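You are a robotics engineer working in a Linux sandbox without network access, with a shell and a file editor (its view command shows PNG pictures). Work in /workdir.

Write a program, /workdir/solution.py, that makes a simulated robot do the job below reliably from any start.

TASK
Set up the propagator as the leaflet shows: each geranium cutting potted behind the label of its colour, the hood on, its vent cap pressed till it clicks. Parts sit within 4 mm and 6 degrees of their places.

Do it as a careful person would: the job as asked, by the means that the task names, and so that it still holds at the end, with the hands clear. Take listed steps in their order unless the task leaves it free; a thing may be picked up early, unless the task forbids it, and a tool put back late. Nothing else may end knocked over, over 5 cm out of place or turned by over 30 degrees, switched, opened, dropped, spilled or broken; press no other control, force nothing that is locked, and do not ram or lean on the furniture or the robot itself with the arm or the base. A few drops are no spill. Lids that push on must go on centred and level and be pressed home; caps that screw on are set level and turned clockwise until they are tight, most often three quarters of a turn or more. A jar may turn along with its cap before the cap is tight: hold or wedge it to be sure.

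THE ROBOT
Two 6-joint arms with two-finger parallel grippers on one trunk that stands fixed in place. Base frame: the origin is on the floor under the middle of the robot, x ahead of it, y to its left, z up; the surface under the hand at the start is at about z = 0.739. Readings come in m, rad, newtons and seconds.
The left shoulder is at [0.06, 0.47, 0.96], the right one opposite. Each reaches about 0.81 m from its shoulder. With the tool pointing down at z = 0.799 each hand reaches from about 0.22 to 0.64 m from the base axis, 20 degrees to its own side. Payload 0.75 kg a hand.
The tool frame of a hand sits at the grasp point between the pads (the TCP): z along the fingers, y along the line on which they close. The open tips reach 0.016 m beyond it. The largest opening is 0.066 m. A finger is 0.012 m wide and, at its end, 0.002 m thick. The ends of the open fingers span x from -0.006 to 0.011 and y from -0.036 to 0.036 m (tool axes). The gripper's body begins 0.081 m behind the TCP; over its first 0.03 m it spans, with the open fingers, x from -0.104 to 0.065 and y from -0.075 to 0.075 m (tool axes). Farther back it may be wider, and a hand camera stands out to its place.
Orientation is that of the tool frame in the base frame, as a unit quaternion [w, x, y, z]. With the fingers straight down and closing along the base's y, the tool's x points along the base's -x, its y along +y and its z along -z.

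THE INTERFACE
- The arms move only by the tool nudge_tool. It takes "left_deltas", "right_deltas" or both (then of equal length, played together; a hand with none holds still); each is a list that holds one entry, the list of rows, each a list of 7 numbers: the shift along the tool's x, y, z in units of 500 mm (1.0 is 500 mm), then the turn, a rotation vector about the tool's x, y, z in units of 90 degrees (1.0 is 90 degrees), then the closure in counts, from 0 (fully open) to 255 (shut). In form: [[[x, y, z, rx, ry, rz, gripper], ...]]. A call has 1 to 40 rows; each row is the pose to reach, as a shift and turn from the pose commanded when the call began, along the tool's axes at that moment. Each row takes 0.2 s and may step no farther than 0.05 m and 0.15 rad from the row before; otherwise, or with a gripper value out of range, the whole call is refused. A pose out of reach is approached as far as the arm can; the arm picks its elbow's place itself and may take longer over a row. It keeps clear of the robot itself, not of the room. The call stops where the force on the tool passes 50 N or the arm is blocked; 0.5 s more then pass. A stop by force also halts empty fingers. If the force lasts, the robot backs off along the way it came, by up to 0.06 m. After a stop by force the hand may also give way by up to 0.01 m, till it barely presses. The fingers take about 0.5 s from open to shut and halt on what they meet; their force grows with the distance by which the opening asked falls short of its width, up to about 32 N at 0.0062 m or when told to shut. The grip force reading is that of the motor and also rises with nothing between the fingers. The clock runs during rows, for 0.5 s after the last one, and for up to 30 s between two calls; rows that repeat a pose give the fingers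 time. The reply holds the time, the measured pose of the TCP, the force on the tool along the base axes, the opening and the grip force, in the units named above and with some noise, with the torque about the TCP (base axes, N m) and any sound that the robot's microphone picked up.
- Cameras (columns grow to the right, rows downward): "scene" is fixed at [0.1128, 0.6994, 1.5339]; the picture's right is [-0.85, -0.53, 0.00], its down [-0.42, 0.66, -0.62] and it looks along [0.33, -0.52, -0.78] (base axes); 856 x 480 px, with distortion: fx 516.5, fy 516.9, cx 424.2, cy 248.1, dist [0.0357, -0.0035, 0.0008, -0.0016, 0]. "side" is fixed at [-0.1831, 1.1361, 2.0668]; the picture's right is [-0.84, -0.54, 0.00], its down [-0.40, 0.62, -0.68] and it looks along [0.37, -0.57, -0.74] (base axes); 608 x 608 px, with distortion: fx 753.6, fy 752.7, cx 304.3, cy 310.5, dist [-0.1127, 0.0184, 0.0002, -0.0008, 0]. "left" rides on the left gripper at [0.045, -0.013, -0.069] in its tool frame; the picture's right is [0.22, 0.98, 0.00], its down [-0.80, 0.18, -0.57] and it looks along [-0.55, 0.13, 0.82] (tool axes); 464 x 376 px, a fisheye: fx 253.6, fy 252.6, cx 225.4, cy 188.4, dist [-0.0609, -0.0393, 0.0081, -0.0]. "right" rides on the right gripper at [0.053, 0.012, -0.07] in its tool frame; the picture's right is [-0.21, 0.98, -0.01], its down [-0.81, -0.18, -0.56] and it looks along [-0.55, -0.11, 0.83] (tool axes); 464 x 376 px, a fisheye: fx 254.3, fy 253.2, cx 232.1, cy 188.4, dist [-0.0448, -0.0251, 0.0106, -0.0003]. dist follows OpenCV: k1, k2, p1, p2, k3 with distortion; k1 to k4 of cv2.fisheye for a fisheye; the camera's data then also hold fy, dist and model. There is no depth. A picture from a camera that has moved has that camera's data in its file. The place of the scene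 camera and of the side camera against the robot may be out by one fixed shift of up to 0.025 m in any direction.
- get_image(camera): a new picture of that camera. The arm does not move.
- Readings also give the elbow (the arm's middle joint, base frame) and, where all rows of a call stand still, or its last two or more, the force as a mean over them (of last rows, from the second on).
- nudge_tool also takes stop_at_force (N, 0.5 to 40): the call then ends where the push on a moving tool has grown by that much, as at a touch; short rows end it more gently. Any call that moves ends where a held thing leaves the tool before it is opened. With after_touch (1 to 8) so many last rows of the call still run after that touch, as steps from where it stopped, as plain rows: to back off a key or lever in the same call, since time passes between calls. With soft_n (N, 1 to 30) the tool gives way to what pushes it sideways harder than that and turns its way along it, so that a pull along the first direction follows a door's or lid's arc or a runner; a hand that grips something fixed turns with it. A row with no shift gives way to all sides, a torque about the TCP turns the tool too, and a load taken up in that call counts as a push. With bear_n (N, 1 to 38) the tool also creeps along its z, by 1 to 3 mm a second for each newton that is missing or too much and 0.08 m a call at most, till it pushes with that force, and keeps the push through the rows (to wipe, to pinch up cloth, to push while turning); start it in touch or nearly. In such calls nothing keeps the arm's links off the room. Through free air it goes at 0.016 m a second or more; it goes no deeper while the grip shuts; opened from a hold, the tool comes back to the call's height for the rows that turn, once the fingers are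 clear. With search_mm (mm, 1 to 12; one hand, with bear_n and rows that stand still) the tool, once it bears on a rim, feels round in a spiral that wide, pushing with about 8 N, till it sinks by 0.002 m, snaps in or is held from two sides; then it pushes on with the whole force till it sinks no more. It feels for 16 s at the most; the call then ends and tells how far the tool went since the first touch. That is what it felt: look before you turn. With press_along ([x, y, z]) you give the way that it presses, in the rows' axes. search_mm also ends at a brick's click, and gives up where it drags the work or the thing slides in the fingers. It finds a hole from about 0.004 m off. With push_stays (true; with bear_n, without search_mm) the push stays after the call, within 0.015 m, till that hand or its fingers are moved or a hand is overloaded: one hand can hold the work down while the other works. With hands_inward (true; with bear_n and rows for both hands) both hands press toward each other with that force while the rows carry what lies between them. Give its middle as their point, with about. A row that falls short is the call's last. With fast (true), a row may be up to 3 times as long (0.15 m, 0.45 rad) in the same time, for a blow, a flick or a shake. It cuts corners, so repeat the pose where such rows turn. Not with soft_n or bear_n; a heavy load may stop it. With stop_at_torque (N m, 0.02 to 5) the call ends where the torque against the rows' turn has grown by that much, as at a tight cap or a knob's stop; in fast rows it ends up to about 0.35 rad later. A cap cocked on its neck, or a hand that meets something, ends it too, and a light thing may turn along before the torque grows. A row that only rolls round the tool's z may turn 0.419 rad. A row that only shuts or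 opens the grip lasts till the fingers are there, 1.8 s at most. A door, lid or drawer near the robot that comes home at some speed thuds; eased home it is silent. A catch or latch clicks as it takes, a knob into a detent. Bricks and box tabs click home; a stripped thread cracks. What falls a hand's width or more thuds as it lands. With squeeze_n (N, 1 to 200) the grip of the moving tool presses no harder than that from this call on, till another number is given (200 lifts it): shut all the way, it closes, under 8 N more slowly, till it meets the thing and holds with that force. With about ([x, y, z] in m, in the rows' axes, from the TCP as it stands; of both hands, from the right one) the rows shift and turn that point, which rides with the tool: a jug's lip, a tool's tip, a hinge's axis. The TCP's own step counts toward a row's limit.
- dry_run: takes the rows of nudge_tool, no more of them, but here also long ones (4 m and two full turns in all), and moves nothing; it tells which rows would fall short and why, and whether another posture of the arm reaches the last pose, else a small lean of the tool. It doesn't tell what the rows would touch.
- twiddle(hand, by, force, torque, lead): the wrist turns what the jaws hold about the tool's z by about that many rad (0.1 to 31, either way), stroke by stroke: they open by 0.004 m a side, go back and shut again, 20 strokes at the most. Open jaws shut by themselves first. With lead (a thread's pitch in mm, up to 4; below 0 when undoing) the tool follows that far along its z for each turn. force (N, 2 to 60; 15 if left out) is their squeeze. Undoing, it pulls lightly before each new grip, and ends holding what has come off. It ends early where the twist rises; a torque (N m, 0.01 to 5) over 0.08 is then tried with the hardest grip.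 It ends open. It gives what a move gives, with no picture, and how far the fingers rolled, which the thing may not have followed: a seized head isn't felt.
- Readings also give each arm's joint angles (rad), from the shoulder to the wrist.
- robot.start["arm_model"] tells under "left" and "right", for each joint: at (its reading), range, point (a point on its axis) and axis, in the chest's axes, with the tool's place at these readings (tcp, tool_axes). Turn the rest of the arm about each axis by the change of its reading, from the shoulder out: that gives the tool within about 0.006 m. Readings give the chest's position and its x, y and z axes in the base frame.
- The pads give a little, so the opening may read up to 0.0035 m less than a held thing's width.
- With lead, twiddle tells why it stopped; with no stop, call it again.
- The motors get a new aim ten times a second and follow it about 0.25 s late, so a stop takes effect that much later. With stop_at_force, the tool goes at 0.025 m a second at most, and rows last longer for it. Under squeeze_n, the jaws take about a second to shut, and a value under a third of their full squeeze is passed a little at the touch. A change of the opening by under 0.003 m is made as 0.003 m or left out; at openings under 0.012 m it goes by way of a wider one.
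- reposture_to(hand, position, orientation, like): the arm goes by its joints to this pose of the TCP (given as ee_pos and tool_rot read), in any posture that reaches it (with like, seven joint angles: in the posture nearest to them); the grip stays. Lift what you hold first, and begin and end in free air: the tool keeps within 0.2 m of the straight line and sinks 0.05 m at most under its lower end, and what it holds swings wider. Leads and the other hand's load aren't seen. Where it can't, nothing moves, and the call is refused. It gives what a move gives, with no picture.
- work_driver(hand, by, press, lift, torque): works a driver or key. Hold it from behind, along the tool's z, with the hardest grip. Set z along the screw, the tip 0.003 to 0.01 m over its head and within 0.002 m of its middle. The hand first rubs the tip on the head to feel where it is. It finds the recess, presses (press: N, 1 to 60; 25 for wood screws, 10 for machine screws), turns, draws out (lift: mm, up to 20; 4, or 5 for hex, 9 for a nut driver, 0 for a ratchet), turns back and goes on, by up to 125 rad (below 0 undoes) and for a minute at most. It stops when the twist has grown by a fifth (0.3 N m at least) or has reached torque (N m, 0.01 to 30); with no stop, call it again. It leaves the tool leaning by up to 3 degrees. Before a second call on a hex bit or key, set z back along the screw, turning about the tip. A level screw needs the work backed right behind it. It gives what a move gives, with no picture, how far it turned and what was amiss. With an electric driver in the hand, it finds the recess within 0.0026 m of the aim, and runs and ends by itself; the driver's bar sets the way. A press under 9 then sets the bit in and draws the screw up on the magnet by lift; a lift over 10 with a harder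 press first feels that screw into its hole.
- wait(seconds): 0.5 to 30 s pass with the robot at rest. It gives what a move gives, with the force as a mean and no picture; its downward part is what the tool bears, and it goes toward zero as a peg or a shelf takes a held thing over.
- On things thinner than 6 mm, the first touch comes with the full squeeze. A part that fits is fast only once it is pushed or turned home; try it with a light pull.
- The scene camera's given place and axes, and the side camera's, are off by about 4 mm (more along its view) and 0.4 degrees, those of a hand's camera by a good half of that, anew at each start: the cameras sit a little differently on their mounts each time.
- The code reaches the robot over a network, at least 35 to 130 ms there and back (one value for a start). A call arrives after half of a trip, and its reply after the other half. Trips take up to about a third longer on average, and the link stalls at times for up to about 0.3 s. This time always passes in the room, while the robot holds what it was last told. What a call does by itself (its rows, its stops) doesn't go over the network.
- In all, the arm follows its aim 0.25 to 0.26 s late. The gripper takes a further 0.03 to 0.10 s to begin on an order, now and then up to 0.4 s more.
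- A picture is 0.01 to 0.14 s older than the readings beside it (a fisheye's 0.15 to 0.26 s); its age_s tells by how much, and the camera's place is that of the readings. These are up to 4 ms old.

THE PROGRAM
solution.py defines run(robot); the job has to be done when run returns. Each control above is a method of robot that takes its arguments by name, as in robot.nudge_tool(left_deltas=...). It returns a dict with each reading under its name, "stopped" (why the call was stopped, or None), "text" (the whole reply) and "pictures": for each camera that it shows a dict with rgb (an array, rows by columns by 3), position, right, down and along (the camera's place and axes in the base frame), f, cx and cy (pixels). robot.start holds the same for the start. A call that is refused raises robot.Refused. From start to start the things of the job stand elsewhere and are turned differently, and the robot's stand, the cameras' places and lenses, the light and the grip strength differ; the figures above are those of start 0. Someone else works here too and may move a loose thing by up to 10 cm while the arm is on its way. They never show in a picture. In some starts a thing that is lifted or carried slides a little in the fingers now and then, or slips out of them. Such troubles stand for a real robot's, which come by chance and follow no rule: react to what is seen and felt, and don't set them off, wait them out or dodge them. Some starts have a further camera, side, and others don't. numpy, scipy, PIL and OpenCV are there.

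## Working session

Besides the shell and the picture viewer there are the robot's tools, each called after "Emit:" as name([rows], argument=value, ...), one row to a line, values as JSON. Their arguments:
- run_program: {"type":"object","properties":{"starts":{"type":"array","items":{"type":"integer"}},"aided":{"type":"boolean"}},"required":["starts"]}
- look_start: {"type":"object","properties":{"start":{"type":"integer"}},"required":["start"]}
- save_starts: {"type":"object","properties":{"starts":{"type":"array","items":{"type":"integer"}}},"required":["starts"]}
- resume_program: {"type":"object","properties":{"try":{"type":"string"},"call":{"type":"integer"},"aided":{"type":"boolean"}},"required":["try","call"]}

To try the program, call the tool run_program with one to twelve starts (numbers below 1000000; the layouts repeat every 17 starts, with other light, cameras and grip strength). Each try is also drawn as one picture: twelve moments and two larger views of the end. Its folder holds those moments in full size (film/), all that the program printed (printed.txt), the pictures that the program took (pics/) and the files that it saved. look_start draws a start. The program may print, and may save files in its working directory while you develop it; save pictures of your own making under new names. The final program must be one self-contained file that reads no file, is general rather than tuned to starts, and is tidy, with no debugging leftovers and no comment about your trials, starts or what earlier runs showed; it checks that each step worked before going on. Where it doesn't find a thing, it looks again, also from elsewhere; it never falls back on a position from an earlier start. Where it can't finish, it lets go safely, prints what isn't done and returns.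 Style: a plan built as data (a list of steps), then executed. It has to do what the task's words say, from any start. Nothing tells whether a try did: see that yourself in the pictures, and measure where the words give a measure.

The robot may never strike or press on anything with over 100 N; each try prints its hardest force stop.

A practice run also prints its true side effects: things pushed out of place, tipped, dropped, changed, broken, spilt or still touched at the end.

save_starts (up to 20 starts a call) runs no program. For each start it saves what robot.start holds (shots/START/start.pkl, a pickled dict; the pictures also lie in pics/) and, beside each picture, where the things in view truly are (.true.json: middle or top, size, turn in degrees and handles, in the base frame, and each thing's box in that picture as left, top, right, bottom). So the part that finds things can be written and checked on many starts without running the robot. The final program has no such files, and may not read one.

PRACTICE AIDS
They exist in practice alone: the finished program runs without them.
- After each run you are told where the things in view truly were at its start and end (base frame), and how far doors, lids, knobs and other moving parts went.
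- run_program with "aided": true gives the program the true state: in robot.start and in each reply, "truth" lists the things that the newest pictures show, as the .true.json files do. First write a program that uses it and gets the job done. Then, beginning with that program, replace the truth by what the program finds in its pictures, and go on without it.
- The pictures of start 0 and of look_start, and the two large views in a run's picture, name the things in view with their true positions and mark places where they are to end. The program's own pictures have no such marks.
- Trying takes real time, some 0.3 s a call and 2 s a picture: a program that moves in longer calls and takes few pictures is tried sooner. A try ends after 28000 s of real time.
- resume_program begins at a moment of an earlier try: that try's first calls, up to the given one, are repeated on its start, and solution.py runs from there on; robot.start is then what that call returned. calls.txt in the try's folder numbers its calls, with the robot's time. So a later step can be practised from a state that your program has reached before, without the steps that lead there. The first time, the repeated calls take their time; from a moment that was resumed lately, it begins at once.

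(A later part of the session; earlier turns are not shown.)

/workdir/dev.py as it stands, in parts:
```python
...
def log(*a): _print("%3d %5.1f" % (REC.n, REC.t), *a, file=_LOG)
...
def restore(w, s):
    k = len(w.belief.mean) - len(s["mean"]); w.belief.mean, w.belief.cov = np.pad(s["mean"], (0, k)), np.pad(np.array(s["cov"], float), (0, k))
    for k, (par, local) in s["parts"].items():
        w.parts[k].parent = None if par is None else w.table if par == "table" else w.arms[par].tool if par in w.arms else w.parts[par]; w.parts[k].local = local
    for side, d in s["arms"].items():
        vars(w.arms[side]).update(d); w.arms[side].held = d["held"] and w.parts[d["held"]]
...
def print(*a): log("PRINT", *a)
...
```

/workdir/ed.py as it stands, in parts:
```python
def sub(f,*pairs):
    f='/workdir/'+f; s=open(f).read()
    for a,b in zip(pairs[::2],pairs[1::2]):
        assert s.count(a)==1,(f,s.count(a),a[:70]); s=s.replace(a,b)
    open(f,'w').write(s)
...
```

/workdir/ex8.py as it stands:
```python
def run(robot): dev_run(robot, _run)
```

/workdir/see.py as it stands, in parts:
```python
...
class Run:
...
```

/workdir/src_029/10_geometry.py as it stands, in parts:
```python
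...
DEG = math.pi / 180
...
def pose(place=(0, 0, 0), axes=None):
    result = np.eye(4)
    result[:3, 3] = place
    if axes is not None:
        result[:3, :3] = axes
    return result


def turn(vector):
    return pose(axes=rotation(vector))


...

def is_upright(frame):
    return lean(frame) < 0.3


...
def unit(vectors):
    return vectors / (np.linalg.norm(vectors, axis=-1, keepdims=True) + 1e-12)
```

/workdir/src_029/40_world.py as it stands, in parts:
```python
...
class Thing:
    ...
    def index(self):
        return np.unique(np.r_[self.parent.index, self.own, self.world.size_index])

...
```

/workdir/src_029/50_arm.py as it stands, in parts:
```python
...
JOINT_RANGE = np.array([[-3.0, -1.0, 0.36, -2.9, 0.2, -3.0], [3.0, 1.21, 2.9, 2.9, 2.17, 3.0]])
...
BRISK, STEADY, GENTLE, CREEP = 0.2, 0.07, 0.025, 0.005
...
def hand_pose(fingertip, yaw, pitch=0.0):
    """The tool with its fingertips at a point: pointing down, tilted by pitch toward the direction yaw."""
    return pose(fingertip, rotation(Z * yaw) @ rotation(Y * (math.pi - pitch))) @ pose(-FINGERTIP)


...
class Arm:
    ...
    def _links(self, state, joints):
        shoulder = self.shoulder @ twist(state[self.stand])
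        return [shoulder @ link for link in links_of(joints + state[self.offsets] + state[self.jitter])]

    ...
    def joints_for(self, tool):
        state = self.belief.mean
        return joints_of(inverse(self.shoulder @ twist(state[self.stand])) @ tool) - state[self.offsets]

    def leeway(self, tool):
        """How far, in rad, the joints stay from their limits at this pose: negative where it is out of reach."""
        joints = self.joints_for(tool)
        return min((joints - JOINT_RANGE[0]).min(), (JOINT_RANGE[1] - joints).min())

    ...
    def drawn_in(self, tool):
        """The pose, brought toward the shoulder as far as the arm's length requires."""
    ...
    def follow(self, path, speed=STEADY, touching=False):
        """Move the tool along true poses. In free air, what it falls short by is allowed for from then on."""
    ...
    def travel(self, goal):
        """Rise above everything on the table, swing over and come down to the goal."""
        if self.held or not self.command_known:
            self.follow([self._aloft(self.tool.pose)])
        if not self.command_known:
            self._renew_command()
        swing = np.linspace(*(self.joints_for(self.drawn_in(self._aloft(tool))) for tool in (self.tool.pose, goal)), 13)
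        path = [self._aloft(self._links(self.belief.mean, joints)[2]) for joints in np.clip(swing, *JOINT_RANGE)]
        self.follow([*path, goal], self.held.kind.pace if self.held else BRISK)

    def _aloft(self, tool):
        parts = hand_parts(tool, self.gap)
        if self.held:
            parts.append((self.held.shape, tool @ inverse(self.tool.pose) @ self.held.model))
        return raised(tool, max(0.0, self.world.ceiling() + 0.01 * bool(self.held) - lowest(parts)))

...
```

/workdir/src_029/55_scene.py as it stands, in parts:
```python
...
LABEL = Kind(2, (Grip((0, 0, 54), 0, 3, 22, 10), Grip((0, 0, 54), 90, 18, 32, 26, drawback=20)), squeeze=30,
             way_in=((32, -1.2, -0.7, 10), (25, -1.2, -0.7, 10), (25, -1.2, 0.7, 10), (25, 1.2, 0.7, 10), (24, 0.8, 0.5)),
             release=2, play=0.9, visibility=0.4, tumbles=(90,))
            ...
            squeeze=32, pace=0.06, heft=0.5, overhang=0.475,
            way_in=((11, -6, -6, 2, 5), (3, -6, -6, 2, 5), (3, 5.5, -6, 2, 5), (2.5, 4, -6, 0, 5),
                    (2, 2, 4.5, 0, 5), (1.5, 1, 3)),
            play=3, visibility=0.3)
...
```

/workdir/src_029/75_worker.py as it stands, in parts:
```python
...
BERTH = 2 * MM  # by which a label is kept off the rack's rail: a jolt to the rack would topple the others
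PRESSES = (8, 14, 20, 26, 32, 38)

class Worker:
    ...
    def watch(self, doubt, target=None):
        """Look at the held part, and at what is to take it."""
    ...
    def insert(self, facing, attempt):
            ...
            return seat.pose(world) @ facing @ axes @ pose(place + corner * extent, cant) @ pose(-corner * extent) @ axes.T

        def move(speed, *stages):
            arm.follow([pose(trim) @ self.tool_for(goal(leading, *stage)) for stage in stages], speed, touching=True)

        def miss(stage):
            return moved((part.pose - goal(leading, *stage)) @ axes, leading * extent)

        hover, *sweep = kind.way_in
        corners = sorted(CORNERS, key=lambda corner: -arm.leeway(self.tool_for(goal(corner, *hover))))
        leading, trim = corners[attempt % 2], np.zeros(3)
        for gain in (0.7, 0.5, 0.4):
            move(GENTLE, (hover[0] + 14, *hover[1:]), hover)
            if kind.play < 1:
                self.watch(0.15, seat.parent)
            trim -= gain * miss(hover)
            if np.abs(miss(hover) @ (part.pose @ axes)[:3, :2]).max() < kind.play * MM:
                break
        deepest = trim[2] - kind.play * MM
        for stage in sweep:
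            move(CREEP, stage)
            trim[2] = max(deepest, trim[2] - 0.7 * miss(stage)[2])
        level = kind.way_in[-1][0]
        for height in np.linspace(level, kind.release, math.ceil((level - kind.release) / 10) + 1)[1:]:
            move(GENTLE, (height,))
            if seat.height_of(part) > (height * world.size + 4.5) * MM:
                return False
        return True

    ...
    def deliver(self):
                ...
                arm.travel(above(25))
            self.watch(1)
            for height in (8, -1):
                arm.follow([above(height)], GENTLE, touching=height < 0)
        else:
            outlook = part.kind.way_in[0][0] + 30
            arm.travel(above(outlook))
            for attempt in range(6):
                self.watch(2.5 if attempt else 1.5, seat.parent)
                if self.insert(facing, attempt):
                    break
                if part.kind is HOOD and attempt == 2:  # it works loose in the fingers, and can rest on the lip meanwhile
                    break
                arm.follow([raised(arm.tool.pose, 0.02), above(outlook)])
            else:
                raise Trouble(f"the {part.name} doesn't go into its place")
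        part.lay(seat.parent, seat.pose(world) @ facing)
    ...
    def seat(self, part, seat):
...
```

```bash
cd /workdir && cat > t31.py <<'E'
import sys,glob,pickle,re,numpy as np
np.set_printoptions(precision=0,suppress=True,linewidth=200)
for d in sorted(sum((glob.glob(f'runs/{a}*') for a in sys.argv[1:]),[])):
    D=pickle.load(open(f'{d}/dev.pkl','rb'))
    def rel(k):
        T={t['name']:t for t in D['calls'][k-1][2]['truth']}
        if 'clear hood' not in T or 'propagator base' not in T: return '?'
        h,b=T['clear hood'],T['propagator base']; s=b['size'][0]/.302
        return '%d,%d,%d/%d'%(*np.round(1000*np.subtract(h['centre'],b['centre'])-[0,0,74*s]),round(1000*(h['foot_top_z'][0]-b['foot_top_z'][0])-40*s))
    for l in open(d+'/log.txt'):
        if 'INSERT hood' in l: k=int(l.split()[0]); print(d[5:],k,re.sub(' +',' ',l[l.index('hood')+5:].strip()),*[rel(j) for j in range(k-6,k+2)])
E
python t31.py 029
```

```text
029_start32 467 True [ 0.3 -1. 1.8] 0,-4,22/11 -1,-4,14/3 -3,3,16/2 -3,1,8/1 -8,1,12/2 -2,1,3/0 1,0,3/-1 1,0,3/-1
029_start32 494 False [ 4.5 1.2 10.8] 3,-6,17/3 2,-5,9/-4 0,-1,12/-5 1,-3,7/-5 -3,-3,8/-5 1,-4,7/0 3,-5,7/3 0,0,34/33
029_start32 503 True [0.8 1. 2.2] 3,2,21/11 3,3,11/1 5,-3,10/-1 5,-1,6/-1 -5,-2,5/-1 -1,0,0/-1 1,0,0/-1 1,0,0/-1
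029_start44 460 True [1.8 1.7 2.3] 1,3,20/9 1,3,15/3 -1,-4,12/-1 -1,-2,10/3 5,-2,6/-1 1,0,4/2 -1,1,2/1 -1,1,1/-1
029_start54 480 True [2.4 0.7 1. ] -1,2,22/13 -4,0,12/4 -3,-4,10/0 -3,-2,8/3 5,1,5/1 1,-1,5/4 -1,1,1/0 -1,1,0/0
029_start56 448 True [0.1 0.9 1.1] 2,5,20/11 1,5,12/3 0,-2,10/1 1,-1,6/0 5,1,7/1 1,1,1/0 0,1,1/0 0,1,1/0
029_start59 452 False [3.8 4.9 6.2] 0,4,22/10 -2,2,16/5 -2,-3,12/-1 -1,-2,12/5 8,-2,12/6 3,-4,7/5 2,-4,7/4 0,1,43/41
029_start59 461 True [-0.4 0.1 -0.1] -1,1,23/12 1,3,14/3 0,-4,12/-1 1,-2,11/4 -6,-1,11/4 -2,1,2/0 0,0,1/-1 0,0,1/-1
029_start65 497 True [-0.5 0. 1. ] 1,3,19/10 2,5,12/3 1,-3,11/0 3,-2,9/3 -6,0,8/2 0,1,0/0 0,0,0/0 0,0,0/0
029_start69 464 False [1.5 3.2 2.8] 0,0,21/14 0,2,13/6 0,-3,9/0 1,-3,13/9 -10,-3,11/7 -3,-1,6/6 1,-1,4/0 -3,-1,41/39
029_start69 473 True [-2.3 -0.2 0.3] 2,-7,21/11 1,-3,13/4 1,4,15/4 0,2,6/0 -7,1,11/5 -2,1,1/1 1,1,0/0 1,1,0/0
029_start70 513 False [1.8 1.9 3.8] 1,1,19/11 1,3,11/3 -1,-2,9/1 1,-2,9/5 -7,0,9/4 -1,-1,4/1 2,-1,4/1 1,1,42/41
029_start70 523 True [-2.1 -0.7 1.1] 0,-2,17/9 1,-1,10/2 4,3,16/5 1,1,6/1 -5,2,10/4 -1,2,2/2 2,1,0/1 2,1,0/1
```

```bash
cd /workdir && cat src/10_geometry.py && python - <<'E'
from ed import *
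sub('src/55_scene.py','''(3, 5.5, -6, 2, 5), (2.5, 4, -6, 0, 5),
                    (2, 2, 4.5, 0, 5), (1.5, 1, 3)),''','''(3, 5.5, -6, 2, 5), (0.5, 3.5, -6, 0, 5),
                    (0.5, 2, 4.5, 0, 5), (0.5, 1, 3)),''')
sub('src/75_worker.py','''        hover, *sweep = kind.way_in
''','''        way_in = [(height + LABEL_LIFTS[attempt] * (kind is LABEL), *rest) for height, *rest in kind.way_in]
        hover, *sweep = way_in
''','level = kind.way_in[-1][0]','level = way_in[-1][0]','self.watch(2.5 if attempt else 1.5, seat.parent)','self.watch(3 if attempt else 2, seat.parent)',
'''PRESSES = ''','''LABEL_LIFTS = (0, 0, 3, 3, -1.5, 5)  # mm, by attempt: the camera looks along a held label and hardly sees it slide
PRESSES = ''')
sub('src/50_arm.py','''        swing = np.linspace(*(self.joints_for(self.drawn_in(self._aloft(tool))) for tool in (self.tool.pose, goal)), 13)
        path = [self._aloft(self._links(self.belief.mean, joints)[2]) for joints in np.clip(swing, *JOINT_RANGE)]
        self.follow([*path, goal], self.held.kind.pace if self.held else BRISK)
''','''        self.follow([*self._swing(goal), goal], self.held.kind.pace if self.held else BRISK)

    def _swing(self, goal):
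        """Poses aloft that lead over a goal: evenly in the joints, and with the hand kept level if they allow it."""
        ends = [self.joints_for(self.drawn_in(self._aloft(tool))) for tool in (self.tool.pose, goal)]
        even = [self._links(self.belief.mean, joints)[2] for joints in np.clip(np.linspace(*ends, 13), *JOINT_RANGE)]
        ups = np.linspace(even[0][2, :3], even[-1][2, :3], len(even))
        level = [self.drawn_in(self._aloft(tool @ turn(arc(up, tool[2, :3])))) for tool, up in zip(even, ups)]
        strides = np.diff([self.joints_for(tool) for tool in level], axis=0)
        return level if min(map(self.leeway, level)) > -0.02 and abs(strides).max() < 0.9 else map(self._aloft, even)
''')
sub('src/10_geometry.py','def is_upright(','''def arc(first, second):
    """The least rotation vector that turns one direction into another."""
    axis = np.cross(first, second)
    return unit(axis) * math.atan2(np.linalg.norm(axis), first @ second)


def is_upright(''')
E
cat > t32.py <<'E'
from see import *
r=Run('029_start65'); w=r.w; restore(w,r.d['checks']['seat grid']); a=w.arms['right']; g=np.random.default_rng(0); z=w.table.pose[2,3]+.08; n=0; out=[]
while n<150:
    p=g.choice([0,7,14,21,28,40,50])*DEG*g.choice([1,1,-1]); T=[hand_pose([g.uniform(.3,.6),g.uniform(-.3,.2),z],g.uniform(0,6.28),p) for _ in 'ab']
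    if min(a.leeway(t) for t in T)<.05: continue
    n+=1; a.joints=a.joints_for(T[0]); P=list(a._swing(T[1])); out.append((round(p/DEG),round(max(np.linalg.norm(arc(t[2,:3],T[0][2,:3])) for t in P)/DEG)))
print([o for o in out if o[1]>1])
E
python t32.py
```

```text
import contextlib
import heapq
import itertools
import math
import re
from dataclasses import dataclass, field

import cv2
import numpy as np
from scipy.spatial import ConvexHull
from scipy.spatial.transform import Rotation

MM = 0.001
DEG = math.pi / 180
X, Y, Z = np.eye(3)


# ---------------------------------------------------------------- poses (4 x 4)

def rotation(vector):
    return cv2.Rodrigues(np.asarray(vector, float))[0]


def rotation_vector(matrix):
    skew = 0.5 * np.array([matrix[2, 1] - matrix[1, 2], matrix[0, 2] - matrix[2, 0], matrix[1, 0] - matrix[0, 1]])
    if np.trace(matrix[:3, :3]) > 2.9999:
        return skew
    return cv2.Rodrigues(np.ascontiguousarray(matrix[:3, :3]))[0].ravel()


def pose(place=(0, 0, 0), axes=None):
    result = np.eye(4)
    result[:3, 3] = place
    if axes is not None:
        result[:3, :3] = axes
    return result


def turn(vector):
    return pose(axes=rotation(vector))


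def twist(six):
    return pose(six[:3], rotation(six[3:]))


def inverse(frame):
    axes = frame[:3, :3].T
    return pose(-axes @ frame[:3, 3], axes)


def moved(frame, points):
    return np.asarray(points) @ frame[:3, :3].T + frame[:3, 3]


def raised(frame, height):
    return pose(Z * height) @ frame


def heading(frame):
    return math.atan2(frame[1, 0], frame[0, 0])


def lean(frame):
    return math.acos(min(1.0, max(-1.0, frame[2, 2])))


def is_upright(frame):
    return lean(frame) < 0.3


def gap_between(a, b):
    """Distance and angle from one pose to another."""
    step = inverse(a) @ b
    return np.linalg.norm(step[:3, 3]), np.linalg.norm(rotation_vector(step))


def blend(a, b, share):
    step = inverse(a) @ b
    return a @ pose(step[:3, 3] * share, rotation(rotation_vector(step) * share))


def subdivided(path, far, angle):
    """The poses after the first along a path, with more between them so that no step is longer than given."""
    poses = []
    for before, after in zip(path, path[1:]):
        count = max(1, math.ceil(np.divide(gap_between(before, after), (far, angle)).max()))
        poses += [blend(before, after, (number + 1) / count) for number in range(count)]
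    return poses


def wrapped(angle, period=2 * math.pi):
    return (angle + period / 2) % period - period / 2


def unit(vectors):
    return vectors / (np.linalg.norm(vectors, axis=-1, keepdims=True) + 1e-12)


[(50, 50), (-50, 46), (50, 52), (-50, 81), (50, 84), (-28, 41), (40, 54), (-40, 61), (50, 27), (50, 33), (40, 53), (50, 14), (-50, 65), (-50, 54), (50, 26), (-40, 54), (50, 64)]
```

Emit:
look_start(start=9)

```text
t: 0.0
left_ee_pos: [0.3136, 0.1651, 1.0693]
left_tool_rot: [-0.004, 0.001, 1.0, 0.005]
left_ft_force: [-0.8, -0.1, 0.0]
left_ft_torque: [-0.01, 0.02, 0.0]
left_finger_gap: 0.0661
left_finger_force: 0.0
left_joint angles: [0.876, 0.138, 0.0, 1.367, 0.0, 1.653, 0.874]
left_elbow: [0.124, 0.393, 1.249]
right_ee_pos: [0.3454, -0.0776, 1.0128]
right_tool_rot: [-0.004, -0.001, 1.0, -0.006]
right_ft_force: [-0.9, -0.1, -0.9]
right_ft_torque: [0.0, -0.05, 0.01]
right_finger_gap: 0.0661
right_finger_force: 0.1
right_joint angles: [0.942, 0.468, 0.0, 1.063, 0.0, 1.625, 0.941]
right_elbow: [0.171, -0.317, 1.201]
chest position: [-0.0002, -0.0002, 0.96]
chest axes: [[1.0, 0.0, 0.0], [0.0, 1.0, 0.0], [0.0, 0.0, 1.0]]
pictures: runs/030_start9/pics/000_scene.png, runs/030_start9/pics/000_right.png, runs/030_start9/pics/000_left.png, runs/030_start9/pics/000_side.png
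```

```bash
cd /workdir && cat src/60_survey.py; python - <<'E'
import json,glob
for s in range(17):
    T={}
    for f in glob.glob(f'/workdir/shots/{s}/pics/*.true.json'):
        j=json.load(open(f)); keys=list(j) if isinstance(j,dict) else None; j=[v for v in j.values() if isinstance(v,list)][0] if isinstance(j,dict) else j
        for t in j: T[t['name']]=t
    print(s,[T[n]['yaw'] for n in ('propagator base','pot grid','clear hood')],[round(T[f'{c} plant label']['yaw']) for c in ('red','white','pink','purple') if f'{c} plant label' in T],end='; ')
print(keys,T['clear hood'])
E
```

```text
# ---------------------------------------------------------------- finding things by their colours

# Ranges of hue (degrees), chroma and brightness, all taken against the grey of the table.
ANY = (-999, 999)
SHADES = {
    "clay": ((9, 29), (0.45, 9), ANY), "red": ((-14, 19), (0.6, 9), ANY), "pink": ((-55, -9), (0.3, 0.78), ANY),
    "purple": ((-115, -58), (0.22, 9), ANY), "white": (ANY, (-1, 0.25), (0.35, 9)), "yellow": ((42, 70), (0.3, 9), (0, 9)),
    "green": ((108, 183), (0.1, 9), (-9, 0.1)), "wood": ((22, 52), (0.22, 0.62), (-9, 0.2)),
    "dark": (ANY, (-1, 0.6), (-9, -0.5)), "pale": (ANY, (-1, 0.18), (0.15, 9)), "clear": (ANY, (-1, 0.3), (0.1, 9)),
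    "glint": (ANY, (-1, 0.25), (0.5, 9)),
}
SOFTNESS = (7, 0.08, 0.4)
CELL = 3 * MM
MAP_CORNER, MAP_CELLS = np.array([0.17, -0.5]), (230, 460)
CONVINCING = 0.22


def swatches_of(part, place):
    """What only glints while it stands shows its whole white face when it lies."""
    return [("white" if shade == "glint" and not is_upright(place) else shade, *samples)
            for shade, *samples in part.shape.swatches]


class View:
    """A picture made ready for looking up colours at points in the room."""

    def __init__(self, world, picture):
        self.picture, self.camera = picture, picture.camera.pose
        rows, columns = picture.rgb.shape[:2]
        pixels = np.stack(np.meshgrid(np.arange(0, columns, 4), np.arange(0, rows, 4)), -1)
        self.rays = picture.rays(pixels) @ self.camera[:3, :3].T
        self.depth = np.full(pixels.shape[:2], np.inf)
        self.hide(picture.screens, 6)
        spots = np.stack(np.meshgrid(np.arange(0.3, 0.7, 0.01), np.arange(-0.2, 0.6, 0.01), world.table.pose[2, 3]), -1)
        pixels, seen = self.locate(spots.reshape(-1, 3))
        grey = np.median(lookup(picture.plain, pixels[seen]) if seen.sum() > 100 else picture.plain[picture.usable > 0], 0)
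        colour = np.log(((picture.plain - 16) / np.maximum(grey - 16, 1) + 0.125) / 1.125)
        warm, green = colour @ [1, -0.5, -0.5], colour @ [0, 0.866, -0.866]
        hue = (np.degrees(np.arctan2(green, warm)) + 150) % 360 - 150
        self.features = np.float32([hue, np.hypot(warm, green), colour.mean(2)])

    def hide(self, placed, margin):
        hits = first_hits(placed, self.camera[:3, 3], self.rays.reshape(-1, 3), margin)[0]
        self.depth = np.minimum(self.depth, hits.reshape(self.depth.shape))

    def locate(self, points):
        """Pixels of points, and whether nothing known hides them."""
        local = moved(inverse(self.camera), points)
        pixels = self.picture.project(local)
        columns, rows = np.clip(np.round(pixels / 4), 0, np.array(self.depth.shape[::-1]) - 1).astype(int).T
        return pixels, (self.depth[rows, columns] > np.linalg.norm(local, axis=-1)) & self.picture.shows(pixels)

    def likeness(self, shade):
        """How much each pixel has a shade, from 0 to 1. White is brighter than the table nearby; a glint is a thin bright line."""
        hue, chroma, brightness = self.features
        if shade == "white":
            weight = np.exp(-(brightness / 0.25) ** 2 - (chroma / 0.15) ** 2)
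            level = cv2.GaussianBlur(weight * brightness, (0, 0), 16) / (cv2.GaussianBlur(weight, (0, 0), 16) + 0.01)
            brightness = 2.5 * (brightness - level)
        if shade == "glint":
            brightness = 5 * cv2.morphologyEx(cv2.dilate(brightness, np.ones((3, 3))), cv2.MORPH_TOPHAT, np.ones((11, 11)))
        result = 1
        for feature, (low, high), soft in zip((hue, chroma, brightness), SHADES[shade], SOFTNESS):
            result = result * np.clip(np.minimum(feature - low, high - feature) / soft + 0.5, 0, 1)
        return cv2.dilate(result.astype(np.float32), np.ones((3, 3)), iterations=int(shade in LEAFLET_ORDER))


class Survey:
    """Slides a part's swatches over maps of the table that tell, level by level, where the pictures agree on a shade."""

    def __init__(self, world, pictures, known):
        self.world = world
        self.views = [View(world, picture) for picture in pictures]
        self.allow_for(known)

    def allow_for(self, parts):
        self.likeness, self.layers = {}, {}
        for view in self.views:
            view.hide([(part.shape, part.model) for part in parts], 1.5)

    def evidence(self, shade, points):
        if shade not in self.likeness:
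            self.likeness[shade] = [view.likeness(shade) for view in self.views]
        total = count = 0
        for view, likeness in zip(self.views, self.likeness[shade]):
            pixels, seen = view.locate(points)
            seen &= points[:, 2] > self.world.table.pose[2, 3] - CELL
            total, count = total + lookup(likeness, pixels) * seen, count + seen
        return total / np.maximum(count, min(len(self.views), 2.5)), count > 0

    def layer(self, shade, level):
        if (shade, level) not in self.layers:
            cells = np.indices(MAP_CELLS).reshape(2, -1).T * CELL + MAP_CORNER
            points = np.c_[cells, np.full(len(cells), self.world.table.pose[2, 3] + level * 2 * CELL)]
            self.layers[shade, level] = np.pad(self.evidence(shade, points)[0].reshape(MAP_CELLS).astype(np.float32), 80)
        return self.layers[shade, level]

    def _mean_map(self, shade, points):
        total = 0
        for x, y, level in np.round(points / [CELL, CELL, 2 * CELL]).astype(int) + [80, 80, 0]:
            total = total + self.layer(shade, level)[x:x + MAP_CELLS[0], y:y + MAP_CELLS[1]]
        return total / len(points)

    def search(self, part, rests, near, radius):
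        """Likely poses, with their scores, of a part that rests in one of these ways, expected within a radius of a point."""
        world, places = self.world, []
        score, which = np.full(MAP_CELLS, -1.0), np.zeros(MAP_CELLS, int)
        for rest in rests:
            arc = 2 * math.pi / (part.kind.turns if abs(rest[2, 2]) > 0.99 else 1)
            centred = pose((rest[:3, 3] - moved(rest, part.shape.middle * MM) * [1, 1, 0]) * world.size, rest[:3, :3])
            for yaw in np.arange(0, arc, min(15 * DEG, 9 / part.shape.radius)):
                places.append(turn(Z * yaw) @ centred)
                here = np.min([self._mean_map(shade, moved(places[-1], inside[:, :3] * MM * world.size))
                               - self._mean_map(shade, moved(places[-1], outside[:, :3] * MM * world.size))
                               for shade, inside, outside in swatches_of(part, rest)], 0)
                which[here > score] = len(places) - 1
                score = np.maximum(score, here)
        cells = np.moveaxis(np.indices(MAP_CELLS), 0, 2) * CELL + MAP_CORNER
        score -= np.maximum(0, np.linalg.norm(cells - near[:2], axis=2) - radius) * 2
        found = []
        for _ in range(8):
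            peak = np.unravel_index(score.argmax(), score.shape)
            found.append((score[peak], world.table.pose @ pose([*cells[peak], 0]) @ places[which[peak]]))
            score[np.linalg.norm(cells - cells[peak], axis=2) < 18 * MM] = -1
        return found

    def score(self, part):
        """How well the pictures show a part's first shade where the part is believed to be."""
        swatches, scores = swatches_of(part, part.pose), []
        for shade, *samples in swatches:
            if shade == swatches[0][0]:
                (inside, seen), (outside, _) = (self.evidence(shade, moved(part.model, each[:, :3])) for each in samples)
                scores += [inside[seen].mean() - outside.mean()] if seen.any() else []
        return min(scores, default=CONVINCING)

    def is_reversed(self, label):
        """Whether the word that belongs on a label's upper half shows on what is taken for its lower half."""
        halves = [corners_of(range(-4, 5), [0], range(bottom, bottom + 19)) for bottom in (7, 37)]
        unrest = np.zeros(2)
        for view in self.views:
            sights = [view.locate(moved(label.model, half)) for half in halves]
            if all(seen.all() for _, seen in sights):
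                unrest += [lookup(view.picture.plain, pixels).std(0).sum() for pixels, _ in sights]
        return unrest[0] > unrest[1]


0 [-89.0, -91.0, -92.0] [104, 94, 94, 99]; 1 [-90.0, -92.0, -83.0] [73, 93, 82, 88]; 2 [-107.0, 88.0, -101.0] [125, 115, 101, 113]; 3 [-86.0, -91.0, -86.0] [-133, 51, -123, 62]; 4 [-90.0, -80.0, -87.0] [116, -66, -59, 101]; 5 [-88.0, -88.0, -77.0] [-86, -94, -81, -81]; 6 [-75.0, 102.0, -75.0] [81, -113, -98, -106]; 7 [-98.0, -95.0, -104.0] [99, 103, 103, 97]; 8 [-90.0, -97.0, -89.0] [109, -67, 113, -76]; 9 [85.0, -83.0, -86.0] [-100, 73, 67, -98]; 10 [-97.0, -92.0, -96.0] [92, 101, 92, 94]; 11 [-93.0, -93.0, -89.0] [62, -110, -110, 74]; 12 [-93.0, -90.0, -91.0] [104, -84, 89, -80]; 13 [-87.0, -83.0, -95.0] [118, 104, 106, 112]; 14 [-95.0, -97.0, -100.0] [-121, 74, -95, 77]; 15 [95.0, -89.0, -85.0] [-72, 106, -73, 112]; 16 [-87.0, -91.0, -86.0] [-73, 96, -84, -99]; ['time_s', 'things'] {'name': 'clear hood', 'centre': [0.606, 0.293, 0.792], 'size': [0.288, 0.111, 0.113], 'yaw': -86.0, 'tilt': 0, 'foot_top_z': [0.735, 0.848], 'box': [117, 162, 287, 258]}
```

View /workdir/runs/030_start9/pics/000_scene.png

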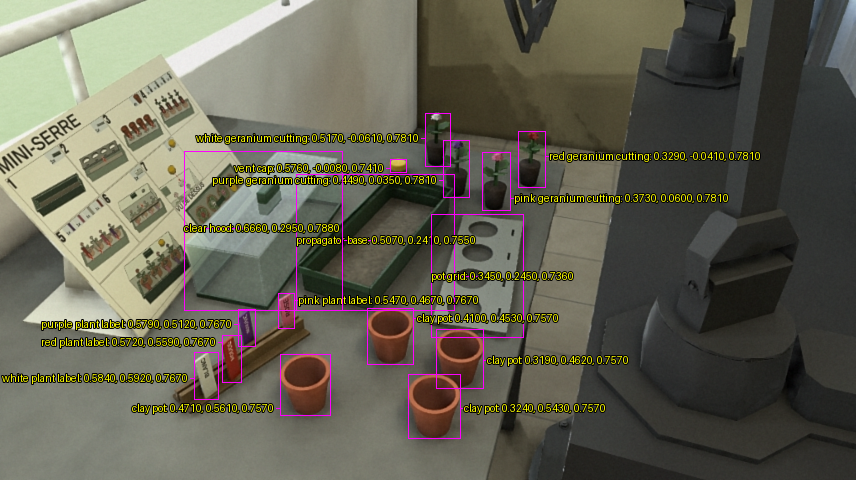

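```bash
cd /workdir && wc -l src/*.py && cat mk.sh
```

```text
  105 src/10_geometry.py
  134 src/20_solids.py
  103 src/25_kit.py
   80 src/30_picture.py
  102 src/40_world.py
  207 src/45_fitting.py
  280 src/50_arm.py
  207 src/55_scene.py
  146 src/60_survey.py
  170 src/65_lookout.py
  136 src/70_handling.py
  250 src/75_worker.py
   69 src/80_plan.py
 1989 total
cat src/*.py dev.py ex8.py > solution.py
```

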